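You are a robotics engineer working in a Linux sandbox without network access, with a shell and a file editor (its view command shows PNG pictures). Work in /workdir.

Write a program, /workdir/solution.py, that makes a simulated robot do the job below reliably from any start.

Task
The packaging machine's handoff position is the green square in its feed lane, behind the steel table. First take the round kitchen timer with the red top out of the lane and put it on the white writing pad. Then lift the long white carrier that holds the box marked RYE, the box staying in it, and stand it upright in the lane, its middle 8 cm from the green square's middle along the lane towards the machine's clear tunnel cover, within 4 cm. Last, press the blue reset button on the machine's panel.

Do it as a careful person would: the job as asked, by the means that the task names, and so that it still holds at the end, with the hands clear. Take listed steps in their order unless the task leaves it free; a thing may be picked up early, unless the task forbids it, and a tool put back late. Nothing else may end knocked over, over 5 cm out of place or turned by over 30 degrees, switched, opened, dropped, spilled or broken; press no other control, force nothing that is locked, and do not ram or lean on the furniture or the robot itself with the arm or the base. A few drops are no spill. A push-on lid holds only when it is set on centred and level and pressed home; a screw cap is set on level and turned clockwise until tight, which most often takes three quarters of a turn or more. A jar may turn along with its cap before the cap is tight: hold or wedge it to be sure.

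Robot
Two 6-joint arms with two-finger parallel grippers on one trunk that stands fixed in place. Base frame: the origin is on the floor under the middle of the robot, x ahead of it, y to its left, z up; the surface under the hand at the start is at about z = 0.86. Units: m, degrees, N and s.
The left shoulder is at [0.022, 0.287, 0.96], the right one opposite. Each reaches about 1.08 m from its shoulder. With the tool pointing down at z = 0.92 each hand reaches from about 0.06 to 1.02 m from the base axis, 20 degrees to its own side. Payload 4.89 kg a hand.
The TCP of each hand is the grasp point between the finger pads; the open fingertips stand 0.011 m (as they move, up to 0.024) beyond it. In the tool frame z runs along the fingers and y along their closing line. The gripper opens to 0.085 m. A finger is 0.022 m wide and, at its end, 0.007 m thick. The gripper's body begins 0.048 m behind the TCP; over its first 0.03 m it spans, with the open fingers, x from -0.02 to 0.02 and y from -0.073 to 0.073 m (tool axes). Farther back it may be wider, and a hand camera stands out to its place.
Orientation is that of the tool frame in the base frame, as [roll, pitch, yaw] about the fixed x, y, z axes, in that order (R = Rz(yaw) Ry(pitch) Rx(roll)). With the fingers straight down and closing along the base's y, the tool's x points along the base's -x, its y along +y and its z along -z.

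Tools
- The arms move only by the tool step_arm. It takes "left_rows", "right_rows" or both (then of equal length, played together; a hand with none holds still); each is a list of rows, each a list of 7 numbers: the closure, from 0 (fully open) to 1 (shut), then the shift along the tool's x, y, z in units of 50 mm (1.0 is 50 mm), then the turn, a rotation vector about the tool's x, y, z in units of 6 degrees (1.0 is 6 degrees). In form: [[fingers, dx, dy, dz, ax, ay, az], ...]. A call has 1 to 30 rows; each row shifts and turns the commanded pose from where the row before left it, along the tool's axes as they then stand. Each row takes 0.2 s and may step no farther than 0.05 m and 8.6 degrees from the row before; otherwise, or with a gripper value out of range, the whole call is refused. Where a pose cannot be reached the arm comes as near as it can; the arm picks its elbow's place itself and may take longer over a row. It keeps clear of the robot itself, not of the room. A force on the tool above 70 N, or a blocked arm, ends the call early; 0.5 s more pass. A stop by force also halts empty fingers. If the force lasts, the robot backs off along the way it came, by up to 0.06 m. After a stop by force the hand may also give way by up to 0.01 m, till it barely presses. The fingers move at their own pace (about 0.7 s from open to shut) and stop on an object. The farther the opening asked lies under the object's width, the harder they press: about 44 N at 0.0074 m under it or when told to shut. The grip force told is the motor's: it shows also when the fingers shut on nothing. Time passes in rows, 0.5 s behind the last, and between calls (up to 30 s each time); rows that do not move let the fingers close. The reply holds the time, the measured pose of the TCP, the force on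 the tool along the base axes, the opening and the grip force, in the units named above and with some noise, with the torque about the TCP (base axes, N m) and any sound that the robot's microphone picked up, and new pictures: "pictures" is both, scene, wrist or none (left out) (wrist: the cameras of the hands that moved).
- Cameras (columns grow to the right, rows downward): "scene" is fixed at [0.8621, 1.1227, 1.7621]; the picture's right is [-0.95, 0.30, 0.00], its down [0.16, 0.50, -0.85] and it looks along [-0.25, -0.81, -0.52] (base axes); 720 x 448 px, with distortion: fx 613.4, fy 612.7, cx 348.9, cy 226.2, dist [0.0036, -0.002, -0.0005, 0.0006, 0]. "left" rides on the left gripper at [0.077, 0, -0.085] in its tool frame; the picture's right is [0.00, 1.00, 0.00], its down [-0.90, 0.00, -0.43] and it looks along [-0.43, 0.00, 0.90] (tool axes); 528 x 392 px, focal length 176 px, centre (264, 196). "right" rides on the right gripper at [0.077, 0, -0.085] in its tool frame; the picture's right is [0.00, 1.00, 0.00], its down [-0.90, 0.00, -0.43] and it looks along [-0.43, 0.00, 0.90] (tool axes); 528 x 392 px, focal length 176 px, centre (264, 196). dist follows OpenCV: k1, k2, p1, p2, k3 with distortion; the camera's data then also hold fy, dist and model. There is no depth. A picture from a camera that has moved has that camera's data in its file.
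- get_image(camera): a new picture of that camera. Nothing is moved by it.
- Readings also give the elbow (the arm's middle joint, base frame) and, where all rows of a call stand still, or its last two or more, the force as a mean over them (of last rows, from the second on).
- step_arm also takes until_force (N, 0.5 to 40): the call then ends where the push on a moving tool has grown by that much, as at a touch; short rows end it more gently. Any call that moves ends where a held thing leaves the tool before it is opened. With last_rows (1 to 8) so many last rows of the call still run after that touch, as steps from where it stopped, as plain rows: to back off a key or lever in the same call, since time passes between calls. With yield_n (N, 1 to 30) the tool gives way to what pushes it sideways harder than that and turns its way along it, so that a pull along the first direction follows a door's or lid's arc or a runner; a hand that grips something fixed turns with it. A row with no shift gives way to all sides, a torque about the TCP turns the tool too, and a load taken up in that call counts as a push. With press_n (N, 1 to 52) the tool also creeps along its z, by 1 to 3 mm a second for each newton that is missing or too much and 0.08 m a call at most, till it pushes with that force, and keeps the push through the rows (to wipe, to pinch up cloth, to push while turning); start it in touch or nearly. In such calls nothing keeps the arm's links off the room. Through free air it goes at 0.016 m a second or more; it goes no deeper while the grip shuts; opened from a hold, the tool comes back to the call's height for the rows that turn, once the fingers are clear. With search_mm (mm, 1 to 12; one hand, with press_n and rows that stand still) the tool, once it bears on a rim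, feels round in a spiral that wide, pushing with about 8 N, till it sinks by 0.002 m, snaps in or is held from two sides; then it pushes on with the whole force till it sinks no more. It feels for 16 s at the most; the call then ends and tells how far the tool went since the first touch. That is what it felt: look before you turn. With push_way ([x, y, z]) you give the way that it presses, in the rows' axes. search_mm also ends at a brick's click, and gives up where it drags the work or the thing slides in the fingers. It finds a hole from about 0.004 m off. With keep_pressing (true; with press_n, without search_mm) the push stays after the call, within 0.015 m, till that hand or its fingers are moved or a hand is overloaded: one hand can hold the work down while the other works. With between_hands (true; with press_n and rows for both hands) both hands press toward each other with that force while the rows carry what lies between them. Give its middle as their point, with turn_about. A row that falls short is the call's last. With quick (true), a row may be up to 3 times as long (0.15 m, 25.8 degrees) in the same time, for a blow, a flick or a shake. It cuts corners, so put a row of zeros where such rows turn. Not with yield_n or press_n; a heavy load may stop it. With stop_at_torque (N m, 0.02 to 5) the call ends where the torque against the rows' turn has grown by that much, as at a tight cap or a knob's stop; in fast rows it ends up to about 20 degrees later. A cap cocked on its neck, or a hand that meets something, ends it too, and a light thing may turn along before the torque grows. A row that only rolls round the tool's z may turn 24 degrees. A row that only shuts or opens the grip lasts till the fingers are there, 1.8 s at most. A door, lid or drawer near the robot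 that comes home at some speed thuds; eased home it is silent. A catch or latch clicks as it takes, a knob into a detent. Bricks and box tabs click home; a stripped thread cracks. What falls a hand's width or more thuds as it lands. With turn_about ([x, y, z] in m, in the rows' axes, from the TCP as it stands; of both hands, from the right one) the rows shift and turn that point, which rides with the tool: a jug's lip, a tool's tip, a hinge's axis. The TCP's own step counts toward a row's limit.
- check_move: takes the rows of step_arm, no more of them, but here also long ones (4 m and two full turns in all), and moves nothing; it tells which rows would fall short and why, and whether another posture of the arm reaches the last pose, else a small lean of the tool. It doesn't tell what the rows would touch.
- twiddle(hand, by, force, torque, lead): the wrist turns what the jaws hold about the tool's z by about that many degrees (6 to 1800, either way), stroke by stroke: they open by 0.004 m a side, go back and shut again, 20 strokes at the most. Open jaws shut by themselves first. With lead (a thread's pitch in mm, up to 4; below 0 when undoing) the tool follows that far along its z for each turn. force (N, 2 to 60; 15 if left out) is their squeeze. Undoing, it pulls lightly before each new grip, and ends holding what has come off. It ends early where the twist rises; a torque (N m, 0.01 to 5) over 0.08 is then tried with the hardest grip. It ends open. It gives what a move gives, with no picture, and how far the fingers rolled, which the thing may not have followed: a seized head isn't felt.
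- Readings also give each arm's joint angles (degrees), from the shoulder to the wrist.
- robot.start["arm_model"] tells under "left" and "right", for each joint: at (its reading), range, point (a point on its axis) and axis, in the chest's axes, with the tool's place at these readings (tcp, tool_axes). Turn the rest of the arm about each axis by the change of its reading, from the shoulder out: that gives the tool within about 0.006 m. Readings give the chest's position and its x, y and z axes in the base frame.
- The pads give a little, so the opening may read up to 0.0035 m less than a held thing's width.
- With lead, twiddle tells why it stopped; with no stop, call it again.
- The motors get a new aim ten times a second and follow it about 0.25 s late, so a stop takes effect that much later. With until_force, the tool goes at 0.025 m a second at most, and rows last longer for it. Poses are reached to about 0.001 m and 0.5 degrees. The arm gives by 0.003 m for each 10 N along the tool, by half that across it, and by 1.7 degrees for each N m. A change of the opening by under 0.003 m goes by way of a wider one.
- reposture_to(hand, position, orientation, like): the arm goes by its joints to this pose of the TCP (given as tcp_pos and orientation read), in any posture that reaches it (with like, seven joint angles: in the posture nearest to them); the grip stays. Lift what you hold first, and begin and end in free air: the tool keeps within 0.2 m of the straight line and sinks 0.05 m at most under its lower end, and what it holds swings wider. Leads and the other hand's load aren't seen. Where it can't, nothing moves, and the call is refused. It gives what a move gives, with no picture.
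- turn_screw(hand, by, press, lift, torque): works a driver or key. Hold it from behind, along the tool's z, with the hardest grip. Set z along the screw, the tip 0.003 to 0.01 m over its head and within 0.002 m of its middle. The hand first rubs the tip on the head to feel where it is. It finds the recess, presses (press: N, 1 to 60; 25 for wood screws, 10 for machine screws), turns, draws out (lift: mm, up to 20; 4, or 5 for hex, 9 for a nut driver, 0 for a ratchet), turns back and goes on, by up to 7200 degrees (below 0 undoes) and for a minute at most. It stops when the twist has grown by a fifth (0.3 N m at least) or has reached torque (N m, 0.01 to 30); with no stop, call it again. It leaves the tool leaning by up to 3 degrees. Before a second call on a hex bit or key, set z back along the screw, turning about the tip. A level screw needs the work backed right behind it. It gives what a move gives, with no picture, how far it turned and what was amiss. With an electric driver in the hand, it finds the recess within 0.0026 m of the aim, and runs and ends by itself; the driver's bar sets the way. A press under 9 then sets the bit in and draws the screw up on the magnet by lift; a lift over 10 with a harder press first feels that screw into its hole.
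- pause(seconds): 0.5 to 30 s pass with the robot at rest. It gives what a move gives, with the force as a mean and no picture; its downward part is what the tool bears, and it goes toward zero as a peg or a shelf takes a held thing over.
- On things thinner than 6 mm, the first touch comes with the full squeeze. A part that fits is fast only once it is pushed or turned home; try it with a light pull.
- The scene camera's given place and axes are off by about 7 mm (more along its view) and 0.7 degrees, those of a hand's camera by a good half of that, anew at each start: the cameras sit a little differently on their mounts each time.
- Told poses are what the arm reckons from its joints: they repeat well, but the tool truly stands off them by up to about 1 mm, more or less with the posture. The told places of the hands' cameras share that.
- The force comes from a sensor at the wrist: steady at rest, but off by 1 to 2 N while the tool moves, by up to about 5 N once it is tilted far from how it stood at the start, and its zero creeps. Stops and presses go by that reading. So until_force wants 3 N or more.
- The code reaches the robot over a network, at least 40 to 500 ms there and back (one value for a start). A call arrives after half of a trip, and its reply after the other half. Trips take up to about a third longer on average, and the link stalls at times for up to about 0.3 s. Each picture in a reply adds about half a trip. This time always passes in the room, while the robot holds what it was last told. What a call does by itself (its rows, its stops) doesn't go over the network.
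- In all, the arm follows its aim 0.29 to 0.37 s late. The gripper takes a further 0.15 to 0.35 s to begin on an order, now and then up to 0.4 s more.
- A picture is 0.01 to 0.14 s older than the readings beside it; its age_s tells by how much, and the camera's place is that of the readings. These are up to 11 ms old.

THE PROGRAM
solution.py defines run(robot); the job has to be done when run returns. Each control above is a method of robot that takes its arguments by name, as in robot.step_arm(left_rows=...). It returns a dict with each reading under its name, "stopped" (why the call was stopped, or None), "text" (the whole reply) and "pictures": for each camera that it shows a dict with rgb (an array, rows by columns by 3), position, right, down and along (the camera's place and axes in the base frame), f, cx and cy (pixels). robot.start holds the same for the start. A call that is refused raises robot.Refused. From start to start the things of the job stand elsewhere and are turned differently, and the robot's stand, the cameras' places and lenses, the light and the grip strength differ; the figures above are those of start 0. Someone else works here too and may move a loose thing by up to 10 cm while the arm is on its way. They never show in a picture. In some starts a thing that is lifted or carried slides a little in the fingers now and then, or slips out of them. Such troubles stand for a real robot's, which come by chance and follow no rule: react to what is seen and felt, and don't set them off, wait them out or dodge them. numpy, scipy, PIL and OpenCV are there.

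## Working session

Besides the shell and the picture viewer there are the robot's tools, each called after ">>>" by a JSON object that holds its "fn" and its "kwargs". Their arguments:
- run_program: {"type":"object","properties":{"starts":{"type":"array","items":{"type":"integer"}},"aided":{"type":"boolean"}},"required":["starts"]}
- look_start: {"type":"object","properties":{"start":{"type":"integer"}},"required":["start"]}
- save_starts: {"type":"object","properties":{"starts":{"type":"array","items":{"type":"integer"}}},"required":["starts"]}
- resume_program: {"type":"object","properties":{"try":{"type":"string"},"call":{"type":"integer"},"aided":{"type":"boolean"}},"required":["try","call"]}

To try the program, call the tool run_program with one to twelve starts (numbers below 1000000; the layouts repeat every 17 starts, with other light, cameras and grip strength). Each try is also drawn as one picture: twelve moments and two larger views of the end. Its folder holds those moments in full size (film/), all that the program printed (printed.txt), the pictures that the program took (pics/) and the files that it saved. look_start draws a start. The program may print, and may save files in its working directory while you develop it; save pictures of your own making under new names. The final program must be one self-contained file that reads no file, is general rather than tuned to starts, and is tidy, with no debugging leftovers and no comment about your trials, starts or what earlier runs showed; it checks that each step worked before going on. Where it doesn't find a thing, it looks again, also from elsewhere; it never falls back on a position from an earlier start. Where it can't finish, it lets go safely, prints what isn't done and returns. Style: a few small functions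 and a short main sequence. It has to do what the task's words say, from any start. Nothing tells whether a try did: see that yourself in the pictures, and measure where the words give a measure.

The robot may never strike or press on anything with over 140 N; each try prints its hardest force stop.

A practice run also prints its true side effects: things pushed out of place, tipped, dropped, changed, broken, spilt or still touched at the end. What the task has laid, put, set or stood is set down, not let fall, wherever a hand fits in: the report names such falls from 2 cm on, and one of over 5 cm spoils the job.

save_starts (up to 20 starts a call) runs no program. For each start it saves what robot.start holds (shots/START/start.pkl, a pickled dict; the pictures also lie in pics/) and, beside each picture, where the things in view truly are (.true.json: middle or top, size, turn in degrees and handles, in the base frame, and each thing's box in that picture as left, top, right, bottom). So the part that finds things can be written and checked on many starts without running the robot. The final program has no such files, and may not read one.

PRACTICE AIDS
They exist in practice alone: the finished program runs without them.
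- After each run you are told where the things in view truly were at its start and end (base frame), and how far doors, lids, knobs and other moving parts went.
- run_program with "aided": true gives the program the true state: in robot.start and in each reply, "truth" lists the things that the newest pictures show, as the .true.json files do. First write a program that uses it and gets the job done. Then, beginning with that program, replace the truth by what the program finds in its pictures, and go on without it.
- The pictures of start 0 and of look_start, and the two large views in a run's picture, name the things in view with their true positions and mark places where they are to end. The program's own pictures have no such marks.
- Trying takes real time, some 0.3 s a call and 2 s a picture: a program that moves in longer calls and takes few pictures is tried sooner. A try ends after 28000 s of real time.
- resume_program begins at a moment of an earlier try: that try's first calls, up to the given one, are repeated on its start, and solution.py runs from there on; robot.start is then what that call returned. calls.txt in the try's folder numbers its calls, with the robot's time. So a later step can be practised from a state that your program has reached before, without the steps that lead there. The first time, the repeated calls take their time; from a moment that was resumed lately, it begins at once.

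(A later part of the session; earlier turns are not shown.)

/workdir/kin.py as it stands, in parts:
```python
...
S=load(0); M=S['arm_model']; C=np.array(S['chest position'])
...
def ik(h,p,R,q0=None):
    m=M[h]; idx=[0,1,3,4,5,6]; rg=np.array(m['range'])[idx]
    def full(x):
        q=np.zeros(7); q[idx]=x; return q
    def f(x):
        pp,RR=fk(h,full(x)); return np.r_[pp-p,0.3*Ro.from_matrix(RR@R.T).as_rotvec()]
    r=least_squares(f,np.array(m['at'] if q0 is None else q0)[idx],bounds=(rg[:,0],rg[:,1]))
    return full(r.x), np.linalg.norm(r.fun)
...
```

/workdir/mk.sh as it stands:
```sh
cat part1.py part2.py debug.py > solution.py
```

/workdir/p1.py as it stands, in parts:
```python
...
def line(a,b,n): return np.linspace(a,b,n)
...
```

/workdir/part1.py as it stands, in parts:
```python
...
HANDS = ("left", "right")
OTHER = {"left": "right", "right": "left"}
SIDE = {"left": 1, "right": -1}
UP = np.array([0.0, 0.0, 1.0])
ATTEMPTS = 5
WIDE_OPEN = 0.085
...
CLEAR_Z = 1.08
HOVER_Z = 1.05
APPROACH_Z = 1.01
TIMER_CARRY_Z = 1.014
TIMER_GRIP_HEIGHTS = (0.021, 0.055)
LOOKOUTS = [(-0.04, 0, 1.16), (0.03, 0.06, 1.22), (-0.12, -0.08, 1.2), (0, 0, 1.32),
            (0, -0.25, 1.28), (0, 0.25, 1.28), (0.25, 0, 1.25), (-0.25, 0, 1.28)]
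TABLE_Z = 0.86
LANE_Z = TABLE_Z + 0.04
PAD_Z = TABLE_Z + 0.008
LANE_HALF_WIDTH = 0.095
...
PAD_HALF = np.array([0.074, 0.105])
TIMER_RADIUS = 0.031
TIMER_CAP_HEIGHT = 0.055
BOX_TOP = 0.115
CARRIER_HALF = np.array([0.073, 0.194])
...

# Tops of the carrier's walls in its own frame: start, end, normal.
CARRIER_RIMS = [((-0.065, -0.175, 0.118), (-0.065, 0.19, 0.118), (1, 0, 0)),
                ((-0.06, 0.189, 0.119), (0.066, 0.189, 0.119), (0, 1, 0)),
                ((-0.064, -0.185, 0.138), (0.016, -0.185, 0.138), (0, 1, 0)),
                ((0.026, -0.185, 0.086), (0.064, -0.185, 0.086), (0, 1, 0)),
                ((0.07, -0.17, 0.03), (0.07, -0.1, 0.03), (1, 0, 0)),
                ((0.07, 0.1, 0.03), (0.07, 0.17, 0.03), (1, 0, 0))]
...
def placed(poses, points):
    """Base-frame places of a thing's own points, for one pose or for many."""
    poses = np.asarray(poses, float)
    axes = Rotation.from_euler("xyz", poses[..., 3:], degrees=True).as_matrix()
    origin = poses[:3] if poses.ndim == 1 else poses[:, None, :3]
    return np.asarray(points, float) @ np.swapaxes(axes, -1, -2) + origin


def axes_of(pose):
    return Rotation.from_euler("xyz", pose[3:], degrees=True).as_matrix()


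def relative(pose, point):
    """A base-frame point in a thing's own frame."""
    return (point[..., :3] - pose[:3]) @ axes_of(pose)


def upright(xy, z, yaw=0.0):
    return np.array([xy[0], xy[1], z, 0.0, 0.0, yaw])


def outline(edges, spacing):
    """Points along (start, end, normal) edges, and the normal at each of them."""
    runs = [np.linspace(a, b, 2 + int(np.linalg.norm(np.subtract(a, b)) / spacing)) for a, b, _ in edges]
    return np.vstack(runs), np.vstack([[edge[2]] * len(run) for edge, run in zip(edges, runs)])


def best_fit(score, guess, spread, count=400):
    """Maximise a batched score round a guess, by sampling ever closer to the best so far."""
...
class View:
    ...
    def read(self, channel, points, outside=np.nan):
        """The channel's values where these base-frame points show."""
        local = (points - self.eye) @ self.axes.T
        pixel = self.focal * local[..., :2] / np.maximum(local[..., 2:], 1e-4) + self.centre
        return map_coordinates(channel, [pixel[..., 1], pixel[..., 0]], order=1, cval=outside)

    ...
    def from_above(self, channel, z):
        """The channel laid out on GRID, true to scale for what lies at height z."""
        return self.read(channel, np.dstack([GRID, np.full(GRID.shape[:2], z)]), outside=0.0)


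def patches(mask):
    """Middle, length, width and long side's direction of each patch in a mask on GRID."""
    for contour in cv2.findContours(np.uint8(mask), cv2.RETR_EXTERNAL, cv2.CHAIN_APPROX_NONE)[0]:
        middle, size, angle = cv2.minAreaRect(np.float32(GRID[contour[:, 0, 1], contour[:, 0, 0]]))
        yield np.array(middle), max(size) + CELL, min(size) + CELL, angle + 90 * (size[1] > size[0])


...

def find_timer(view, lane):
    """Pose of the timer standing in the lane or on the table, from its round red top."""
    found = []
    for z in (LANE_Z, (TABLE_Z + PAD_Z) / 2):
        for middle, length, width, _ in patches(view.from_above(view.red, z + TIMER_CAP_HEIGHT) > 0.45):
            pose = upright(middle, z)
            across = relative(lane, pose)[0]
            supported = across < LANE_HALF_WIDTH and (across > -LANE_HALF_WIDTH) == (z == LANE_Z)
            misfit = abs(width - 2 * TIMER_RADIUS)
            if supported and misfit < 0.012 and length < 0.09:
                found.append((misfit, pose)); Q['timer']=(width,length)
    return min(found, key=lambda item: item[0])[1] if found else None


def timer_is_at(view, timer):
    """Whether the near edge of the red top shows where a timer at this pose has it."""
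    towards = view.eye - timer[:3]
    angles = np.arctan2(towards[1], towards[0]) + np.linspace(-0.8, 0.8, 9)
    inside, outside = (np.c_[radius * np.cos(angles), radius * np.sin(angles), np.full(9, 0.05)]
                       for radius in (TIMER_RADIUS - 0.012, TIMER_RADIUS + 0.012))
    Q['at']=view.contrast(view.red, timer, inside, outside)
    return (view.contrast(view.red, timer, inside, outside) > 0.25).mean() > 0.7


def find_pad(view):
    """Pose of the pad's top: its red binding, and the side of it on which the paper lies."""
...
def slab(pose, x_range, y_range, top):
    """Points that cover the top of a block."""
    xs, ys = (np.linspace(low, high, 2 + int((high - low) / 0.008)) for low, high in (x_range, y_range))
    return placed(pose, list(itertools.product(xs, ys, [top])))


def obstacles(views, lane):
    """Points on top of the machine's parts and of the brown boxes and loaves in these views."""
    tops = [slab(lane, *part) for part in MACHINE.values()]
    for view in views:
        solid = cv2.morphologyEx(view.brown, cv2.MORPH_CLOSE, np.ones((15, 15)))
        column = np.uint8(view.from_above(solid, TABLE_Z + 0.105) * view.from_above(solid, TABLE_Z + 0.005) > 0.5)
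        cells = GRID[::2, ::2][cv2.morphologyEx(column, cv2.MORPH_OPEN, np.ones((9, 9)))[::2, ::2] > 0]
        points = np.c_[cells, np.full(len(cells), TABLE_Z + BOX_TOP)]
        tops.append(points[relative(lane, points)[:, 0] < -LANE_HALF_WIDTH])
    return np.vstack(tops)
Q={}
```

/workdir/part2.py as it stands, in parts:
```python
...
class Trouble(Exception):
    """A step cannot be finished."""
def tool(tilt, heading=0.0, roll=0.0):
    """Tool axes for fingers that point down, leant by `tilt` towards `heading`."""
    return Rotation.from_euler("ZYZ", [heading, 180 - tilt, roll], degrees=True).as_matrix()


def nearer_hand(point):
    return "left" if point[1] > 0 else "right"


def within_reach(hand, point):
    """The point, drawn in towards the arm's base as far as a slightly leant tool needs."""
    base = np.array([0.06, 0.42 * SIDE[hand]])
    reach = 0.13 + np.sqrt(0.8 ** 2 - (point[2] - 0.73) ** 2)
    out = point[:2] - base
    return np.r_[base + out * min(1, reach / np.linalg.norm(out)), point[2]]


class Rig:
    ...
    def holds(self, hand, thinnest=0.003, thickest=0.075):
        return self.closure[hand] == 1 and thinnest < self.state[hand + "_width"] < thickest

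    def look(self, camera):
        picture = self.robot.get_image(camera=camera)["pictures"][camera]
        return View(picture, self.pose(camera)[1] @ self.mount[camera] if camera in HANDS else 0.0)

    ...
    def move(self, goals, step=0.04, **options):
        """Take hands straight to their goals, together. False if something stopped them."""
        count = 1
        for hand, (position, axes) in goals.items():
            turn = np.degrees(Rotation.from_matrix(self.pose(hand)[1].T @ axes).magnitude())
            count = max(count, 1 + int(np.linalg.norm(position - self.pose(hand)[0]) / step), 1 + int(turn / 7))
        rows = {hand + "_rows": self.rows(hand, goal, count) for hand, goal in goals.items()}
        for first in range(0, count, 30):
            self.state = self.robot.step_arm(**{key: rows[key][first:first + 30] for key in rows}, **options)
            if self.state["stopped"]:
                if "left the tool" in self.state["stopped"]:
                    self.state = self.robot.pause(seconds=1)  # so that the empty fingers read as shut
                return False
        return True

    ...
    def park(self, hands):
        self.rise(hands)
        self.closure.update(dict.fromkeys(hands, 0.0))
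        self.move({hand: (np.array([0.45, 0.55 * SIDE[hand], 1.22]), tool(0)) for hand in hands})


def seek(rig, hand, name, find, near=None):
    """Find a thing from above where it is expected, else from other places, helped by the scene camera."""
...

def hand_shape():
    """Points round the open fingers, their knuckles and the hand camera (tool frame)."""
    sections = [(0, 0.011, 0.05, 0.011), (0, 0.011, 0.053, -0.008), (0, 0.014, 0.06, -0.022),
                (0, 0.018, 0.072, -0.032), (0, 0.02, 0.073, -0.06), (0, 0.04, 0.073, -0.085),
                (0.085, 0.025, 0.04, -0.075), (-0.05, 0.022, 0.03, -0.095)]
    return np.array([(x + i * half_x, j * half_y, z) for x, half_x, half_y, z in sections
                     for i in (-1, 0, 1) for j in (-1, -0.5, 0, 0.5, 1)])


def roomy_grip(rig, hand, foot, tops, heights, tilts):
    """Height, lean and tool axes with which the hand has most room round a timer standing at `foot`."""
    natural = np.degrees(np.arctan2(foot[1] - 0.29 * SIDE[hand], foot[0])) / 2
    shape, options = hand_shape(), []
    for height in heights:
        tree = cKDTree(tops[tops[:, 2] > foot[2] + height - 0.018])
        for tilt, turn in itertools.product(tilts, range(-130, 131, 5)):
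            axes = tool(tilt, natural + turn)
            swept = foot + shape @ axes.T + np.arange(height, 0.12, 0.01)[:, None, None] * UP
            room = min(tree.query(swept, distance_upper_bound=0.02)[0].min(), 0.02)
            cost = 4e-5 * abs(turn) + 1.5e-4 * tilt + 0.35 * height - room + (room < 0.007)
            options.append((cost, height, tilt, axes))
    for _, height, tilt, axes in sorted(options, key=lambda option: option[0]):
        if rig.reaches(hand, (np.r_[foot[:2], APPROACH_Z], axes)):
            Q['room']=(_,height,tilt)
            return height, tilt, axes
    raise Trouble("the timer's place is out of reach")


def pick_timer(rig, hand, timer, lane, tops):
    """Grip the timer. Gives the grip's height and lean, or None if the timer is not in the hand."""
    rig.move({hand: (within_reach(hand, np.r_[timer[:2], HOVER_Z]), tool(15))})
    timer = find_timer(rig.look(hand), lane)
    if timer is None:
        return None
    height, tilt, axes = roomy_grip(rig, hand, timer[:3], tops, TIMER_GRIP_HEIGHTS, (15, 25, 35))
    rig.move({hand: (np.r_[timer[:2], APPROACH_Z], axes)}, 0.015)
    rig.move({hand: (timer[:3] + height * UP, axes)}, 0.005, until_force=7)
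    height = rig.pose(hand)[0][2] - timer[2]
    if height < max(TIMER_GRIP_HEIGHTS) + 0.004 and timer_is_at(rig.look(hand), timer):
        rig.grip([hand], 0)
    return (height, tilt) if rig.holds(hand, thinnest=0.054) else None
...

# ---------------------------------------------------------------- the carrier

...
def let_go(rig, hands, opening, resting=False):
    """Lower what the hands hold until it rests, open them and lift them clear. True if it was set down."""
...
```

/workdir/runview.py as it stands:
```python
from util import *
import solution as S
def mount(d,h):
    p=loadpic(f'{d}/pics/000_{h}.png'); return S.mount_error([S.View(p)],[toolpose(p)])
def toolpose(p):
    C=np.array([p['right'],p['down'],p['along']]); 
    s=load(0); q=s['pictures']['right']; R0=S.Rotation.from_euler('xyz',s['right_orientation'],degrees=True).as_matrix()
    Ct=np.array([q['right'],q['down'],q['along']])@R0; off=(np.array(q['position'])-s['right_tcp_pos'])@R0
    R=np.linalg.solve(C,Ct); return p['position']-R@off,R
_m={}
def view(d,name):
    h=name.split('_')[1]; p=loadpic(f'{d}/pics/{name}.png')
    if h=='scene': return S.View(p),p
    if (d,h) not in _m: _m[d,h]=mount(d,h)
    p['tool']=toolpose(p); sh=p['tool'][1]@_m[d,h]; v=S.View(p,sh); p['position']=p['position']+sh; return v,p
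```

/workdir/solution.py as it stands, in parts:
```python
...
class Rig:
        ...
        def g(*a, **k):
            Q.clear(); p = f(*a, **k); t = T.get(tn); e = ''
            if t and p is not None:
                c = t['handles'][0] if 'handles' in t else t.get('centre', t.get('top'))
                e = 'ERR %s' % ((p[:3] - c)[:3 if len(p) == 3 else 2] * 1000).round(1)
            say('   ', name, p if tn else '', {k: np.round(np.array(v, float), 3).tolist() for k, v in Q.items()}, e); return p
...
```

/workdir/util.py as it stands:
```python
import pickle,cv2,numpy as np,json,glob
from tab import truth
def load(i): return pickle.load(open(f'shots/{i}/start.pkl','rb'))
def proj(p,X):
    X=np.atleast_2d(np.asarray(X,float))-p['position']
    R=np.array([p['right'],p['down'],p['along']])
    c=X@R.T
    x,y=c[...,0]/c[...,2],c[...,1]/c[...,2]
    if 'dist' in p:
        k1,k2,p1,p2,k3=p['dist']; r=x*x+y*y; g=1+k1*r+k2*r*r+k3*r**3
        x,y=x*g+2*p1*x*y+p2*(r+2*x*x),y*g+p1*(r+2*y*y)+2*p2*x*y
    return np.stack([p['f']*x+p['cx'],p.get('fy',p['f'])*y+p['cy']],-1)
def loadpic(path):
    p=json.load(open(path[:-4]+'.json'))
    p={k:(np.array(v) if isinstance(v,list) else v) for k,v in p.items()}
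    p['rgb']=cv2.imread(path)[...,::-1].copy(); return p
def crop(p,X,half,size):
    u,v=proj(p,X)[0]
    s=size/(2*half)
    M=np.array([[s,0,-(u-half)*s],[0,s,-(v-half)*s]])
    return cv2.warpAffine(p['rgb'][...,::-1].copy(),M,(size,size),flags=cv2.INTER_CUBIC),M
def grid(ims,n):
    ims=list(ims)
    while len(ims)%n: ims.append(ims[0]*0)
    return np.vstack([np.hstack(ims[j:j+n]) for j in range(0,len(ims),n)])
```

```bash
cd /workdir && cp part1.py v2_part1.py && cp part2.py v2_part2.py && python3 - <<'EOF'
s=open('part1.py').read()
a=s.index('def find_timer(view, lane):'); b=s.index('def timer_is_at')
s=s[:a]+'''def cap_shows(view, poses, points):
    """For each pose of the timer, which of these points are in line with the red dome on its top."""
    axes = Rotation.from_euler("xyz", poses[:, 3:], degrees=True).as_matrix()
    eye = ((view.eye - poses[:, None, :3]) @ axes - TIMER_CAP_BASE * UP) / TIMER_CAP_RADII
    rays = (points - view.eye) @ axes / TIMER_CAP_RADII
    rays /= np.linalg.norm(rays, axis=2, keepdims=True)
    nearest = -(eye * rays).sum(2)
    inside = 1 + nearest ** 2 - (eye ** 2).sum(2)
    return (inside > 0) & (eye[..., 2] + (nearest - np.sqrt(abs(inside))) * rays[..., 2] > 0)


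def fit_timer(view, middle, z, yaws):
    """Pose and fit of a timer whose top is the red patch at `middle`: standing, or lying along one of `yaws`."""
    steps = np.linspace(-0.05, 0.05, 40)
    points = np.array(list(itertools.product(middle[0] + steps, middle[1] + steps, [z + TIMER_CAP_BASE])))
    red = view.read(view.red, points, 0.0) > 0.45

    def overlap(poses):
        shows = cap_shows(view, poses, points)
        return (shows & red).sum(1) / (1 + (shows | red).sum(1))

    fits = [best_fit(overlap, upright(middle, z), [0.01, 0.01, 0, 0, 0, 0], 30)]
    for yaw in yaws:
        foot = placed(upright(middle, z + TIMER_RADIUS, yaw), [-TIMER_CAP_BASE, 0, 0])
        fits.append(best_fit(overlap, np.r_[foot, 0, 90, yaw], [0.025, 0.025, 0, 0, 0, 25], 100))
    Q.setdefault('timer',[]).append([f[1] for f in fits]+[0]*(3-len(fits))+[view.read(view.brown, points, 0.0).mean()])
    return max(fits, key=lambda fit: fit[1])


def find_timer(view, lane):
    """Pose of the timer in the lane or on the table, from its red top. On its side it has a pitch of 90."""
    fits = []
    for z in (LANE_Z, (TABLE_Z + PAD_Z) / 2):
        for middle, length, width, angle in patches(view.from_above(view.red, z + TIMER_CAP_BASE) > 0.45):
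            across = relative(lane, upright(middle, z))[0]
            supported = across < LANE_HALF_WIDTH and (across > -LANE_HALF_WIDTH) == (z == LANE_Z)
            if supported and 0.035 < length < 0.09:
                fits.append(fit_timer(view, middle, z, (angle - 90, angle + 90) if width < 0.055 else ()))
    pose, quality = max(fits, key=lambda fit: fit[1], default=(None, 0))
    return pose if quality > 0.6 else None


'''+s[b:]
s=s.replace("TIMER_CAP_HEIGHT = 0.055\n","TIMER_CAP_BASE = 0.05\nTIMER_CAP_RADII = np.array([0.03, 0.03, 0.012])\n")
s=s.replace("view.from_above(solid, TABLE_Z + 0.005)","view.from_above(solid, TABLE_Z + 0.022)")
open('part1.py','w').write(s)
EOF
sh mk.sh; cat > ly2.py <<'EOF'
from runview import *
import time
np.set_printoptions(precision=3,suppress=True,linewidth=200)
for d,c,ly in (('runs/014_start22',[0.666,-0.295,0.891],-0.22),('runs/014_start23',[0.685,-0.387,0.891],-0.27)):
    lane=S.upright([0.88,ly],0.9)
    for f in sorted(glob.glob(d+'/pics/*.png'))[3:]:
        n=f.split('/')[-1][:-4]; v,p=view(d,n); S.Q.clear(); t=time.time(); r=S.find_timer(v,lane)
        print(n,r,None if r is None or r[4]==0 else ((S.placed(r,[0,0,0.017])-c)*1000).round(0),np.round(S.Q.get('timer',[]),2).tolist(),'%.1fs'%(time.time()-t))
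EOF
python3 ly2.py; nproc
```

```text
002_scene [ 0.916 -0.249  0.9    0.     0.     0.   ] None [[0.91, 0.0, 0.0, 0.0]] 0.1s
004_right None None [[0.1, 0.27, 0.28, 0.41]] 0.3s
005_scene [ 0.915 -0.249  0.9    0.     0.     0.   ] None [[0.91, 0.0, 0.0, 0.0]] 0.1s
007_right [ 0.919 -0.247  0.9    0.     0.     0.   ] None [[0.92, 0.0, 0.0, 0.0]] 0.1s
008_scene [ 0.916 -0.249  0.9    0.     0.     0.   ] None [[0.91, 0.0, 0.0, 0.0]] 0.1s
010_right [ 0.917 -0.247  0.9    0.     0.     0.   ] None [[0.95, 0.0, 0.0, 0.0]] 0.1s
012_right [ 0.916 -0.247  0.9    0.     0.     0.   ] None [[0.95, 0.0, 0.0, 0.0]] 0.1s
013_right [ 0.916 -0.247  0.9    0.     0.     0.   ] None [[0.95, 0.0, 0.0, 0.0]] 0.1s
016_right [ 0.918 -0.247  0.9    0.     0.     0.   ] None [[0.94, 0.0, 0.0, 0.0]] 0.1s
021_right None None [] 0.0s
033_right [  0.68   -0.3     0.895   0.     90.    138.294] [2. 6. 4.] [[0.41, 0.31, 0.91, 0.2]] 0.3s
034_scene None None [] 0.0s
036_right [  0.681  -0.301   0.895   0.     90.    139.898] [2. 5. 4.] [[0.37, 0.34, 0.86, 0.19]] 0.3s
037_scene None None [] 0.0s
039_right [  0.694  -0.28    0.895   0.     90.    158.642] [12. 22.  4.] [[0.26, 0.3, 0.62, 0.39], [0.26, 0.34, 0.18, 0.0]] 0.5s
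040_scene None None [] 0.0s
042_right [  0.681  -0.296   0.895   0.     90.    138.968] [ 2. 10.  4.] [[0.23, 0.42, 0.64, 0.28], [0.22, 0.37, 0.29, 0.0]] 0.5s
043_scene None None [] 0.0s
045_right [  0.675  -0.305   0.895   0.     90.    132.91 ] [-3.  3.  4.] [[0.1, 0.4, 0.83, 0.21]] 0.2s
046_scene None None [] 0.0s
048_right [  0.699  -0.273   0.895   0.     90.    166.88 ] [16. 26.  4.] [[0.35, 0.42, 0.66, 0.36]] 0.3s
049_scene None None [] 0.0s
051_right [  0.681  -0.3     0.895   0.     90.    139.032] [2. 6. 4.] [[0.25, 0.5, 0.79, 0.2]] 0.3s
052_scene None None [] 0.0s
054_right None None [] 0.0s
002_scene [ 0.879 -0.231  0.9    0.     0.     0.   ] None [[0.98, 0.0, 0.0, 0.01]] 0.1s
004_right None None [[0.19, 0.42, 0.4, 0.0], [0.27, 0.54, 0.55, 0.54]] 0.5s
005_scene [ 0.879 -0.231  0.9    0.     0.     0.   ] None [[0.98, 0.0, 0.0, 0.01]] 0.1s
007_right [ 0.874 -0.216  0.9    0.     0.     0.   ] None [[0.96, 0.0, 0.0, 0.0]] 0.1s
008_scene [ 0.879 -0.231  0.9    0.     0.     0.   ] None [[0.98, 0.0, 0.0, 0.01]] 0.1s
010_right [ 0.873 -0.217  0.9    0.     0.     0.   ] None [[0.98, 0.0, 0.0, 0.0]] 0.1s
012_right [ 0.873 -0.217  0.9    0.     0.     0.   ] None [[0.97, 0.0, 0.0, 0.0]] 0.1s
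014_right [ 0.873 -0.218  0.9    0.     0.     0.   ] None [[0.97, 0.0, 0.0, 0.0]] 0.1s
016_right [ 0.872 -0.217  0.9    0.     0.     0.   ] None [[0.95, 0.0, 0.0, 0.01]] 0.1s
021_right [ 0.87  -0.217  0.9    0.     0.     0.   ] None [[0.64, 0.0, 0.0, 0.0]] 0.1s
033_right [ 0.666 -0.386  0.895  0.    90.     7.318] [-2.  3.  4.] [[0.13, 0.82, 0.51, 0.0]] 0.3s
034_scene [ 0.675 -0.403  0.895  0.    90.    11.753] [  6. -13.   4.] [[0.35, 0.91, 0.47, 0.0]] 0.3s
036_right [ 0.666 -0.385  0.895  0.    90.     7.694] [-2.  4.  4.] [[0.15, 0.78, 0.63, 0.0]] 0.2s
037_scene [ 0.675 -0.404  0.895  0.    90.    11.823] [  6. -13.   4.] [[0.35, 0.92, 0.48, 0.0]] 0.2s
039_right None None [] 0.0s
040_scene [ 0.675 -0.404  0.895  0.    90.    11.838] [  6. -14.   4.] [[0.35, 0.91, 0.48, 0.0]] 0.3s
042_right None None [[0.28, 0.44, 0.2, 0.0]] 0.3s
043_scene [ 0.675 -0.404  0.895  0.    90.    12.013] [  6. -14.   4.] [[0.35, 0.91, 0.47, 0.0]] 0.3s
045_right [ 0.667 -0.391  0.895  0.    90.     6.297] [-1. -2.  4.] [[0.08, 0.66, 0.31, 0.0]] 0.3s
046_scene [ 0.675 -0.404  0.895  0.    90.    11.838] [  6. -14.   4.] [[0.35, 0.92, 0.49, 0.0]] 0.2s
048_right None None [] 0.0s
049_scene [ 0.675 -0.404  0.895  0.    90.    11.368] [  6. -14.   4.] [[0.35, 0.93, 0.48, 0.0]] 0.2s
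051_right [ 0.666 -0.386  0.895  0.    90.     7.392] [-2.  3.  4.] [[0.14, 0.76, 0.62, 0.0]] 0.2s
052_scene [ 0.674 -0.405  0.895  0.    90.    12.177] [  6. -14.   4.] [[0.35, 0.91, 0.47, 0.0]] 0.2s
054_right None None [[0.18, 0.38, 0.38, 0.47]] 0.2s
2
```

```bash
cd /workdir && sed -i 's/steps = np.linspace(-0.05, 0.05, 40)/steps = np.linspace(-0.06, 0.06, 48)/; s/0.035 < length < 0.09:/0.035 < length < 0.12:/; s/if width < 0.055 else ()/if width < 0.85 * length else ()/' part1.py && sh mk.sh && cat > ly3.py <<'EOF'
from runview import *
import v2_part1 as O, re, sys
np.set_printoptions(precision=3,suppress=True,linewidth=200)
ds=sorted(glob.glob('runs/009_*')+glob.glob('runs/015_*'))[int(sys.argv[1])::2]
for d in ds:
    L=open(d+'/log.txt').read(); m=re.findall(r'find_lane \[([^\]]*)\]',L)[-1]; lane=np.array(m.split(),float)
    for f in sorted(glob.glob(d+'/pics/*.png')):
        n=f.split('/')[-1][:-4]; v,p=view(d,n); S.Q.clear(); r=S.find_timer(v,lane); o=O.find_timer(v,lane)
        q=np.round(S.Q.get('timer',[]),2).tolist()
        same=(r is None and o is None) or (r is not None and o is not None and abs(r-o).max()<0.004)
        if not same: print(d[5:],n,None if r is None else r[[0,1,2,4]],None if o is None else o[:3],[x for x in q if max(x[:3])>0.5],flush=True)
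EOF
(OMP_NUM_THREADS=1 python3 ly3.py 0 > o0.txt & OMP_NUM_THREADS=1 python3 ly3.py 1 > o1.txt; wait); cat o0.txt o1.txt | wc -l; cat o0.txt o1.txt | cut -c1-130 | head -70
```

```text
83
009_start1 000_right [ 0.915 -0.296  0.9    0.   ] [ 0.91  -0.295  0.9  ] [[0.92, 0.0, 0.0, 0.0], [0.33, 0.22, 0.54, 0.0]]
009_start1 007_right [ 0.92  -0.297  0.9    0.   ] [ 0.914 -0.294  0.9  ] [[0.9, 0.54, 0.56, 0.0]]
009_start1 019_right [ 0.918 -0.294  0.9    0.   ] [ 0.913 -0.294  0.9  ] [[0.92, 0.0, 0.0, 0.0]]
009_start11 000_right [ 0.906 -0.394  0.9    0.   ] [ 0.901 -0.393  0.9  ] [[0.95, 0.0, 0.0, 0.0]]
009_start11 002_scene [ 0.927 -0.411  0.9    0.   ] [ 0.926 -0.406  0.9  ] [[0.9, 0.0, 0.0, 0.01]]
009_start11 005_scene [ 0.927 -0.411  0.9    0.   ] [ 0.926 -0.406  0.9  ] [[0.9, 0.0, 0.0, 0.01]]
009_start11 007_right [ 0.906 -0.394  0.9    0.   ] [ 0.9   -0.394  0.9  ] [[0.94, 0.64, 0.5, 0.0]]
009_start11 008_scene [ 0.927 -0.411  0.9    0.   ] [ 0.926 -0.406  0.9  ] [[0.9, 0.0, 0.0, 0.01]]
009_start11 023_right [ 0.9   -0.387  0.9    0.   ] None [[0.63, 0.11, 0.56, 0.0]]
009_start14 000_scene [ 0.922 -0.264  0.9    0.   ] [ 0.918 -0.268  0.9  ] [[0.9, 0.0, 0.0, 0.0], [0.4, 0.65, 0.66, 0.51]]
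009_start14 017_right [ 0.919 -0.271  0.9    0.   ] [ 0.914 -0.271  0.9  ] [[0.96, 0.0, 0.0, 0.0]]
009_start14 026_right [ 0.909 -0.27   0.9    0.   ] [ 0.904 -0.27   0.9  ] [[0.71, 0.0, 0.0, 0.0]]
009_start16 000_right [ 0.906 -0.186  0.9    0.   ] [ 0.9   -0.187  0.9  ] [[0.95, 0.0, 0.0, 0.0]]
009_start16 007_right [ 0.909 -0.187  0.9    0.   ] [ 0.902 -0.186  0.9  ] [[0.9, 0.58, 0.56, 0.0]]
009_start16 010_right [ 0.905 -0.189  0.9    0.   ] [ 0.901 -0.189  0.9  ] [[0.94, 0.0, 0.0, 0.02]]
009_start16 015_right [ 0.905 -0.189  0.9    0.   ] [ 0.901 -0.189  0.9  ] [[0.94, 0.0, 0.0, 0.02]]
009_start16 019_right [ 0.906 -0.189  0.9    0.   ] [ 0.901 -0.189  0.9  ] [[0.91, 0.0, 0.0, 0.01]]
009_start5 004_right [ 0.917 -0.246  0.9    0.   ] None [[0.63, 0.56, 0.48, 0.0]]
009_start5 007_right [ 0.919 -0.252  0.9    0.   ] [ 0.914 -0.252  0.9  ] [[0.9, 0.54, 0.53, 0.0]]
009_start5 030_right [ 0.763 -0.017  0.895 90.   ] None [[0.14, 0.56, 0.65, 0.0]]
009_start7 000_left [ 0.842 -0.268  0.9    0.   ] None [[0.71, 0.42, 0.66, 0.0]]
009_start7 000_right [ 0.854 -0.271  0.9    0.   ] [ 0.849 -0.271  0.9  ] [[0.91, 0.0, 0.0, 0.01]]
009_start7 000_scene [ 0.839 -0.283  0.9    0.   ] [ 0.839 -0.278  0.9  ] [[0.9, 0.0, 0.0, 0.0]]
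009_start7 002_scene [ 0.839 -0.283  0.9    0.   ] [ 0.839 -0.278  0.9  ] [[0.9, 0.0, 0.0, 0.0]]
009_start7 005_scene [ 0.839 -0.283  0.9    0.   ] [ 0.839 -0.278  0.9  ] [[0.9, 0.0, 0.0, 0.0]]
009_start7 008_scene [ 0.839 -0.283  0.9    0.   ] [ 0.839 -0.278  0.9  ] [[0.9, 0.0, 0.0, 0.0]]
015_start100 000_right [ 0.9   -0.214  0.931 90.   ] None [[0.73, 0.66, 0.75, 0.0]]
015_start100 007_right [ 0.833 -0.2    0.9    0.   ] [ 0.827 -0.199  0.9  ] [[0.93, 0.55, 0.59, 0.0]]
015_start102 002_scene [ 0.902 -0.251  0.9    0.   ] [ 0.897 -0.255  0.9  ] [[0.92, 0.0, 0.0, 0.01], [0.45, 0.66, 0.68, 0.55]]
015_start102 005_scene [ 0.901 -0.252  0.9    0.   ] [ 0.897 -0.255  0.9  ] [[0.92, 0.0, 0.0, 0.0], [0.45, 0.66, 0.67, 0.55]]
015_start102 008_scene [ 0.902 -0.251  0.9    0.   ] [ 0.897 -0.255  0.9  ] [[0.92, 0.0, 0.0, 0.0], [0.45, 0.66, 0.68, 0.55]]
015_start102 011_scene [ 0.902 -0.251  0.9    0.   ] [ 0.897 -0.254  0.9  ] [[0.92, 0.0, 0.0, 0.0], [0.45, 0.65, 0.68, 0.55]]
015_start104 000_scene [ 0.921 -0.405  0.9    0.   ] [ 0.92  -0.397  0.9  ] [[0.88, 0.0, 0.0, 0.0]]
015_start104 002_scene [ 0.921 -0.403  0.9    0.   ] [ 0.919 -0.398  0.9  ] [[0.88, 0.0, 0.0, 0.0]]
015_start104 008_scene [ 0.921 -0.405  0.9    0.   ] [ 0.919 -0.398  0.9  ] [[0.88, 0.0, 0.0, 0.0]]
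015_start104 021_right [ 0.905 -0.384  0.9    0.   ] [ 0.901 -0.38   0.9  ] [[0.62, 0.0, 0.0, 0.0]]
015_start106 000_right [ 0.889 -0.287  0.9    0.   ] [ 0.883 -0.288  0.9  ] [[0.93, 0.0, 0.0, 0.0]]
015_start106 007_right [ 0.888 -0.288  0.9    0.   ] [ 0.883 -0.288  0.9  ] [[0.95, 0.0, 0.0, 0.0]]
015_start106 021_right [ 0.879 -0.286  0.9    0.   ] [ 0.873 -0.288  0.9  ] [[0.7, 0.0, 0.0, 0.01]]
009_start10 000_right [ 0.922 -0.198  0.9    0.   ] [ 0.916 -0.198  0.9  ] [[0.91, 0.0, 0.0, 0.0]]
009_start10 008_scene [ 0.903 -0.215  0.9    0.   ] [ 0.903 -0.219  0.9  ] [[0.98, 0.0, 0.0, 0.0]]
009_start10 036_right [ 0.904 -0.128  0.9    0.   ] [ 0.895 -0.127  0.9  ] [[0.67, 0.0, 0.0, 0.02]]
009_start13 002_scene [ 0.919 -0.308  0.9    0.   ] [ 0.921 -0.303  0.9  ] [[0.95, 0.0, 0.0, 0.0]]
009_start13 005_scene [ 0.919 -0.309  0.9    0.   ] [ 0.921 -0.303  0.9  ] [[0.93, 0.0, 0.0, 0.0]]
009_start13 007_right [ 0.917 -0.316  0.9    0.   ] [ 0.912 -0.315  0.9  ] [[0.94, 0.51, 0.59, 0.0]]
009_start13 008_scene [ 0.919 -0.309  0.9    0.   ] [ 0.921 -0.303  0.9  ] [[0.93, 0.0, 0.0, 0.0]]
009_start13 023_right [ 0.909 -0.31   0.9    0.   ] [ 0.903 -0.31   0.9  ] [[0.68, 0.0, 0.0, 0.0]]
009_start15 007_right [ 0.836 -0.201  0.9    0.   ] [ 0.832 -0.201  0.9  ] [[0.88, 0.56, 0.59, 0.0]]
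009_start15 023_right [ 0.835 -0.2    0.9    0.   ] [ 0.827 -0.199  0.9  ] [[0.82, 0.53, 0.55, 0.0]]
009_start4 000_right [ 0.889 -0.283  0.9    0.   ] [ 0.883 -0.284  0.9  ] [[0.91, 0.0, 0.0, 0.0]]
009_start4 007_right [ 0.888 -0.284  0.9    0.   ] [ 0.883 -0.284  0.9  ] [[0.94, 0.54, 0.55, 0.0]]
009_start4 035_right [ 0.933 -0.351  0.9    0.   ] [ 0.929 -0.35   0.9  ] [[0.92, 0.0, 0.0, 0.0]]
009_start4 074_right [ 0.933 -0.351  0.9    0.   ] [ 0.929 -0.35   0.9  ] [[0.92, 0.0, 0.0, 0.0]]
009_start4 087_right [ 0.933 -0.35   0.9    0.   ] [ 0.929 -0.35   0.9  ] [[0.92, 0.0, 0.0, 0.0]]
009_start6 000_right [ 0.88  -0.218  0.9    0.   ] [ 0.874 -0.218  0.9  ] [[0.94, 0.0, 0.0, 0.0]]
009_start6 002_scene [ 0.872 -0.203  0.9    0.   ] [ 0.873 -0.207  0.9  ] [[0.91, 0.0, 0.0, 0.0], [0.4, 0.67, 0.67, 0.33]]
009_start6 005_scene [ 0.873 -0.201  0.9    0.   ] [ 0.873 -0.207  0.9  ] [[0.91, 0.0, 0.0, 0.0], [0.4, 0.69, 0.68, 0.34]]
009_start6 007_right [ 0.879 -0.218  0.9    0.   ] [ 0.874 -0.218  0.9  ] [[0.93, 0.0, 0.0, 0.0]]
009_start6 008_scene [ 0.873 -0.201  0.9    0.   ] [ 0.873 -0.207  0.9  ] [[0.91, 0.0, 0.0, 0.0], [0.4, 0.68, 0.69, 0.35]]
009_start6 023_right [ 0.865 -0.214  0.9    0.   ] [ 0.86  -0.213  0.9  ] [[0.66, 0.0, 0.0, 0.0]]
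009_start6 040_right [ 0.867 -0.215  0.9    0.   ] [ 0.862 -0.213  0.9  ] [[0.71, 0.0, 0.0, 0.0]]
009_start6 064_left [ 0.52   0.119  0.895 90.   ] None [[0.47, 0.48, 0.67, 0.01]]
009_start9 000_left [ 0.899 -0.388  0.9    0.   ] [ 0.893 -0.382  0.9  ] [[0.85, 0.0, 0.0, 0.0], [0.25, 0.53, 0.52, 0.46]]
009_start9 000_right [ 0.895 -0.378  0.9    0.   ] [ 0.891 -0.377  0.9  ] [[0.95, 0.0, 0.0, 0.0]]
009_start9 048_left [ 0.378  0.071  0.895 90.   ] None [[0.26, 0.66, 0.38, 0.01]]
015_start101 000_right [ 0.905 -0.186  0.9    0.   ] [ 0.9   -0.188  0.9  ] [[0.93, 0.0, 0.0, 0.0]]
015_start101 000_scene [ 0.921 -0.199  0.9    0.   ] [ 0.921 -0.195  0.9  ] [[0.94, 0.0, 0.0, 0.01]]
015_start101 002_scene [ 0.921 -0.199  0.9    0.   ] [ 0.921 -0.195  0.9  ] [[0.93, 0.0, 0.0, 0.0]]
015_start101 005_scene [ 0.921 -0.199  0.9    0.   ] [ 0.922 -0.194  0.9  ] [[0.93, 0.0, 0.0, 0.01]]
015_start101 008_scene [ 0.921 -0.199  0.9    0.   ] [ 0.922 -0.194  0.9  ] [[0.93, 0.0, 0.0, 0.0]]
```

```bash
cd /workdir && python3 - <<'EOF'
s=open('part1.py').read()
s=s.replace("""        return (shows & red).sum(1) / (1 + (shows | red).sum(1))
""","""        return (shows & red).sum(1) / (1 + (shows | red).sum(1)) - 0.12 * lying(poses)
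""")
s=s.replace('''def outline(edges, spacing):''','''def lying(pose):
    return pose[..., 4] > 45


def outline(edges, spacing):''')
s=s.replace('''from its red top. On its side it has a pitch of 90."""''','''standing or lying, from its red top."""''')
s=s.replace("""LOOKOUTS = [(-0.04, 0, 1.16), (0.03, 0.06, 1.22), (-0.12, -0.08, 1.2), (0, 0, 1.32),""","""LOOKOUTS = [(-0.04, 0, 1.16), (0.03, 0.06, 1.22), (0.14, 0, 1.15), (-0.12, -0.08, 1.2), (0, 0, 1.32),""")
s=s.replace("""TIMER_GRIP_HEIGHTS = (0.021, 0.055)
""","")
s=s.replace("""# Tops of the carrier's walls""","""# Ways to take the timer, in its own frame: heights over its foot, and leans (tilt, heading) of the tool.
STANDING_GRIPS = (0.021, 0.055), list(itertools.product((-25, -12, 0, 15, 25, 35), range(0, 360, 5)))
LYING_GRIPS = (0.03,), [(tilt, 180 * (tilt < 0)) for tilt in (-115, -90, -70, -50, 40, 55, 70, 90, 115)]
# Tops of the carrier's walls""")
s=s.replace('''UP = np.array''','''ARM_BASE = {hand: np.array([0.06, 0.42 * SIDE[hand], 0.96]) for hand in HANDS}
UP = np.array''')
open('part1.py','w').write(s)

s=open('part2.py').read()
s=s.replace("    base = np.array([0.06, 0.42 * SIDE[hand]])\n","    base = ARM_BASE[hand][:2]\n")
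a=s.index('def hand_shape():'); b=s.index('# ---------------------------------------------------------------- the carrier')
s=s[:a]+'''def hand_shape():
    """Points round the open fingers, their knuckles, the hand camera and the wrist (tool frame)."""
    sections = [(0, 0.011, 0.05, 0.011), (0, 0.011, 0.053, -0.008), (0, 0.014, 0.06, -0.022),
                (0, 0.018, 0.072, -0.032), (0, 0.02, 0.073, -0.06), (0, 0.04, 0.073, -0.085),
                (0.085, 0.025, 0.04, -0.075), (-0.05, 0.022, 0.03, -0.095),
                (0, 0.045, 0.045, -0.13), (0, 0.05, 0.05, -0.17), (0, 0.05, 0.05, -0.21)]
    return np.array([(x + i * half_x, j * half_y, z) for x, half_x, half_y, z in sections
                     for i in (-1, 0, 1) for j in (-1, -0.5, 0, 0.5, 1)])


def over(point):
    """Where the hand stands before it goes down to a point: lower where the arm's reach ends."""
    return np.r_[point[:2], np.interp(point[0], [0.72, 0.82], [HOVER_Z, APPROACH_Z])]


def wrist_is_free(hand, tcp, axes):
    """Whether the forearm's end stays within reach and above the table's things on the way down to a pose."""
    link = np.cross(np.cross(UP, tcp - ARM_BASE[hand]), axes[:, 2])
    offset = 0.1 * link / np.linalg.norm(link) - 0.242 * axes[:, 2]
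    return (tcp + offset)[2] > 1.055 and np.linalg.norm(over(tcp) + offset - ARM_BASE[hand]) < 0.83


def roomy_grip(rig, hand, timer, heights, leans, tops, failed=()):
    """Height, tilt and hand pose of the grip with most room round the timer, unlike the poses that failed."""
    natural = tool(15, np.degrees(np.arctan2(timer[1] - 0.29 * SIDE[hand], timer[0])) / 2)
    shape, options = hand_shape(), []
    for height in heights:
        tcp = placed(timer, height * UP)
        tree = cKDTree(tops[tops[:, 2] > tcp[2] - 0.018])
        for tilt, heading in leans:
            axes = axes_of(timer) @ tool(tilt, heading)
            if angle_between(natural, axes) < 135 and wrist_is_free(hand, tcp, axes):
                swept = tcp + shape @ axes.T + np.arange(0, 0.13, 0.01)[:, None, None] * UP
                room = min(tree.query(swept, distance_upper_bound=0.02)[0].min(), 0.02)
                again = any(np.linalg.norm(tcp - place) < 0.012 and angle_between(axes, turn) < 25
                            for place, turn in failed)
                awkward = 4e-5 * angle_between(natural, axes) + 1e-4 * abs(tilt - 15) + 0.3 * height
                options.append((awkward - room + (room < 0.007) + again, height, tilt, (tcp, axes)))
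    for _, height, tilt, (tcp, axes) in sorted(options, key=lambda option: option[0]):
        if rig.reaches(hand, (over(tcp), axes)):
            Q['room']=(_,height,tilt)
            return height, tilt, (tcp, axes)
    raise Trouble("the timer's place is out of reach")


def pick_timer(rig, hand, timer, lane, tops, failed):
    """Grip the timer and give the grip's height and tilt. A grip that misses is added to `failed`."""
    spot = placed(timer, 0.1 * UP)
    rig.move({hand: (within_reach(hand, np.array([spot[0] + 0.05, spot[1], HOVER_Z])), tool(15))})
    seen = find_timer(rig.look(hand), lane)
    timer = timer if seen is None else seen
    grips = LYING_GRIPS if lying(timer) else STANDING_GRIPS
    height, tilt, (tcp, axes) = roomy_grip(rig, hand, timer, *grips, tops, failed)
    rig.move({hand: (over(tcp), axes)}, 0.015)
    rig.move({hand: (tcp, axes)}, 0.005, until_force=7)
    short = rig.pose(hand)[0][2] - tcp[2]
    if short < 0.01 if lying(timer) else height + short < 0.059 and timer_is_at(rig.look(hand), timer):
        rig.grip([hand], 0)
    if rig.holds(hand, thinnest=0.054):
        return relative(timer, rig.pose(hand)[0])[2], tilt
    failed.append((tcp, axes))
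    return None


def timer_route(start, end, lane, carrier):
    """Corners that lead straight out of the lane and round the carrier's end, over the bare table."""
    across, along, _ = relative(lane, start)
    route = [start, placed(lane, [min(across, -LANE_HALF_WIDTH - 0.048), along, 0])]
    start, end = relative(carrier, route[-1]), relative(carrier, end)
    room = CARRIER_HALF + 0.052
    if (abs(np.linspace(start, end)[:, :2]) < room - 0.015).all(1).any():
        sides = np.clip([start[0], end[0]], -room[0], room[0])
        route += list(placed(carrier, [(x, np.copysign(room[1], end[1]), 0) for x in sides]))
    return route


def bring_timer(rig, hand, height, tilt, route, pad, tops):
    """Carry the held timer to the pad's middle and stand it there by touch. False if it got lost."""
    def carry_to(point, z, axes):
        return rig.move({hand: (np.r_[point[:2], z], axes)}, 0.025) and rig.holds(hand)

    if not carry_to(route[0], over(route[0])[2], rig.pose(hand)[1]):
        return False
    z, axes = TIMER_CARRY_Z + height, tool(np.clip(tilt, 8, 35), -20 * SIDE[hand])
    if not (all(carry_to(within_reach(hand, np.r_[corner[:2], z]), z, axes) for corner in route)
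            and carry_to(pad, CLEAR_Z, axes)):
        return False
    for camera in (hand, "scene"):
        seen = find_pad(rig.look(camera))
        if seen is not None:
            pad = seen
            break
    leans = [(np.clip(tilt, -50, 40), heading) for heading in range(0, 360, 5)]
    _, _, (tcp, axes) = roomy_grip(rig, hand, pad, [height], leans, tops)
    if not (carry_to(tcp, HOVER_Z, axes) and carry_to(tcp, tcp[2] + 0.07, axes)):
        return False
    touched = not rig.move({hand: (tcp - 0.008 * UP, axes)}, 0.003, until_force=5)
    return touched and rig.holds(hand)


def move_timer(rig, lane, pad, carrier):
    hand, near, set_down, failed = "right", lane, False, []
    walls = [slab(carrier, *zip(-CARRIER_HALF, CARRIER_HALF), 0.12), placed(carrier, outline(CARRIER_RIMS, 0.005)[0])]
    for _ in range(2 * ATTEMPTS):
        timer = seek(rig, hand, "the timer", lambda view: find_timer(view, lane), near)
        if set_down and not lying(timer):
            pad = seek(rig, hand, "the pad", find_pad, timer)
            if (abs(relative(pad, timer)[:2]) < PAD_HALF - TIMER_RADIUS).all():
                return
        if hand != nearer_hand(timer):
            rig.park([hand])
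            hand = OTHER[hand]
            rig.move({hand: (within_reach(hand, np.r_[timer[:2], 0] + LOOKOUTS[0]), tool(8))})
        tops = np.vstack([obstacles([rig.look(hand)], lane), *walls])
        grip = pick_timer(rig, hand, timer, lane, tops, failed)
        route = timer_route(rig.pose(hand)[0], pad, lane, carrier)
        set_down = grip is not None and bring_timer(rig, hand, *grip, route, pad, tops)
        near = rig.pose(hand)[0]
        let_go(rig, [hand], WIDE_OPEN, resting=set_down)
    raise Trouble("the timer did not get onto the pad")


'''+s[b:]
s=s.replace('''def nearer_hand(point):''','''def angle_between(axes, other):
    return np.degrees(Rotation.from_matrix(axes.T @ other).magnitude())


def nearer_hand(point):''')
s=s.replace('''            turn = np.degrees(Rotation.from_matrix(self.pose(hand)[1].T @ axes).magnitude())
''','''            turn = angle_between(self.pose(hand)[1], axes)
''')
open('part2.py','w').write(s)
EOF
sh mk.sh; cat tab.py | head -20; cat > fm2.py <<'EOF'
import kin, sys
from util import *
import solution as S
class Fake:
    n=0
    def reaches(s,h,g):
        s.n+=1; q=None; R0=S.tool(15); w=S.Rotation.from_matrix(R0.T@g[1]).as_rotvec()
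        for f in np.linspace(0,1,4): q,e=kin.ik(h,g[0],R0@S.Rotation.from_rotvec(w*f).as_matrix(),q)
        return e<1e-3
rng=np.random.default_rng(0); np.set_printoptions(precision=3,suppress=True)
lay=[(-0.27,(0.545,-0.116),(0.303,0.149)),(-0.32,(0.612,-0.251),(0.296,-0.054)),(-0.22,(0.462,-0.151),(0.28,0.215)),(-0.27,(0.545,-0.314),(0.322,-0.007))]
im=np.full((900,1600,3),255,np.uint8)
for k,(ly,c,pad) in enumerate(lay):
    lane=S.upright([0.88,ly],0.9); car=S.upright(c,0.86); wb=S.upright(np.add(c,[0.075,0.361]),0.86); bb=S.upright([0.6,ly-0.33],0.86)
    tops=np.vstack([S.obstacles([],lane),S.slab(car,*zip(-S.CARRIER_HALF,S.CARRIER_HALF),0.12),S.slab(wb,(-.06,.06),(-.06,.06),0.115),S.slab(bb,(-.06,.06),(-.06,.06),0.115)])
    tree=S.cKDTree(tops[:,:2])
    for ly_ in (0,1):
        px=lambda p:(int(k*400+(0.3-p[1])*440),int(ly_*450+(1.0-p[0])*600))
        for p in tops[::3]:
            if -0.6<p[1]<0.3: cv2.circle(im,px(p),1,(200,200,200),-1)
        r=[p[:2] for p in S.timer_route(np.array([0.9,ly-0.03,0.92]),np.r_[pad,0.87],lane,car)[1:]]+[np.array(pad)]
        pts=np.vstack([np.linspace(a,b,2+int(np.linalg.norm(a-b)/0.008)) for a,b in zip(r,r[1:])]); ok=n=0; f=Fake()
        for p in pts+rng.normal(0,0.025,pts.shape):
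            if tree.query(p)[0]<0.031+0.006*ly_: continue
            t=S.upright(p,0.864)
            if ly_: y=rng.uniform(0,360); t=np.r_[S.placed(S.upright(p,0.895,y),[-0.03,0,0]),0,90,y]
            try: h,tl,_=S.roomy_grip(f,S.nearer_hand(t),t,*(S.LYING_GRIPS if ly_ else S.STANDING_GRIPS),tops); good=S.Q['room'][0]<0.5
            except S.Trouble: good=False; h=tl=0
            n+=1; ok+=good; col=(0,0,255) if not good else (255,0,0) if h>0.05 or abs(tl)>75 else (0,160,0)
            cv2.circle(im,px(p),3,col,-1)
            if ly_: cv2.line(im,px(p),px(S.placed(t,[0,0,0.06])),col,1)
        print(k,ly_,ok,n,f.n,flush=True)
cv2.imwrite('v/a.png',im)
EOF
time python3 fm2.py
```

```text
import json,pickle,sys,glob
import numpy as np
def truth(i):
    T={}
    for c in ('scene','left','right'):
        for t in json.load(open(f'shots/{i}/pics/000_{c}.true.json'))['things']:
            T[t['name']]=t
    return T
if __name__=='__main__':
    ids=sorted(int(p.split('/')[1]) for p in glob.glob('shots/*'))
    names=set()
    for i in ids: names|=set(truth(i))
    for n in sorted(names):
        print(n)
        for i in ids:
            t=truth(i).get(n)
            if t: print('  ',i,{k:v for k,v in t.items() if k not in('name','box','corners','moves','shut_open')})
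    for i in ids:
        s=pickle.load(open(f'shots/{i}/start.pkl','rb'))
        p=s['pictures']['scene']
0 0 92 92 95
0 1 49 89 89
1 0 84 84 84
1 1 36 63 63
2 0 90 90 90
2 1 66 89 89
3 0 72 72 72
3 1 42 66 66
real	1m58.576s
user	1m58.722s
sys	0m0.032s
```

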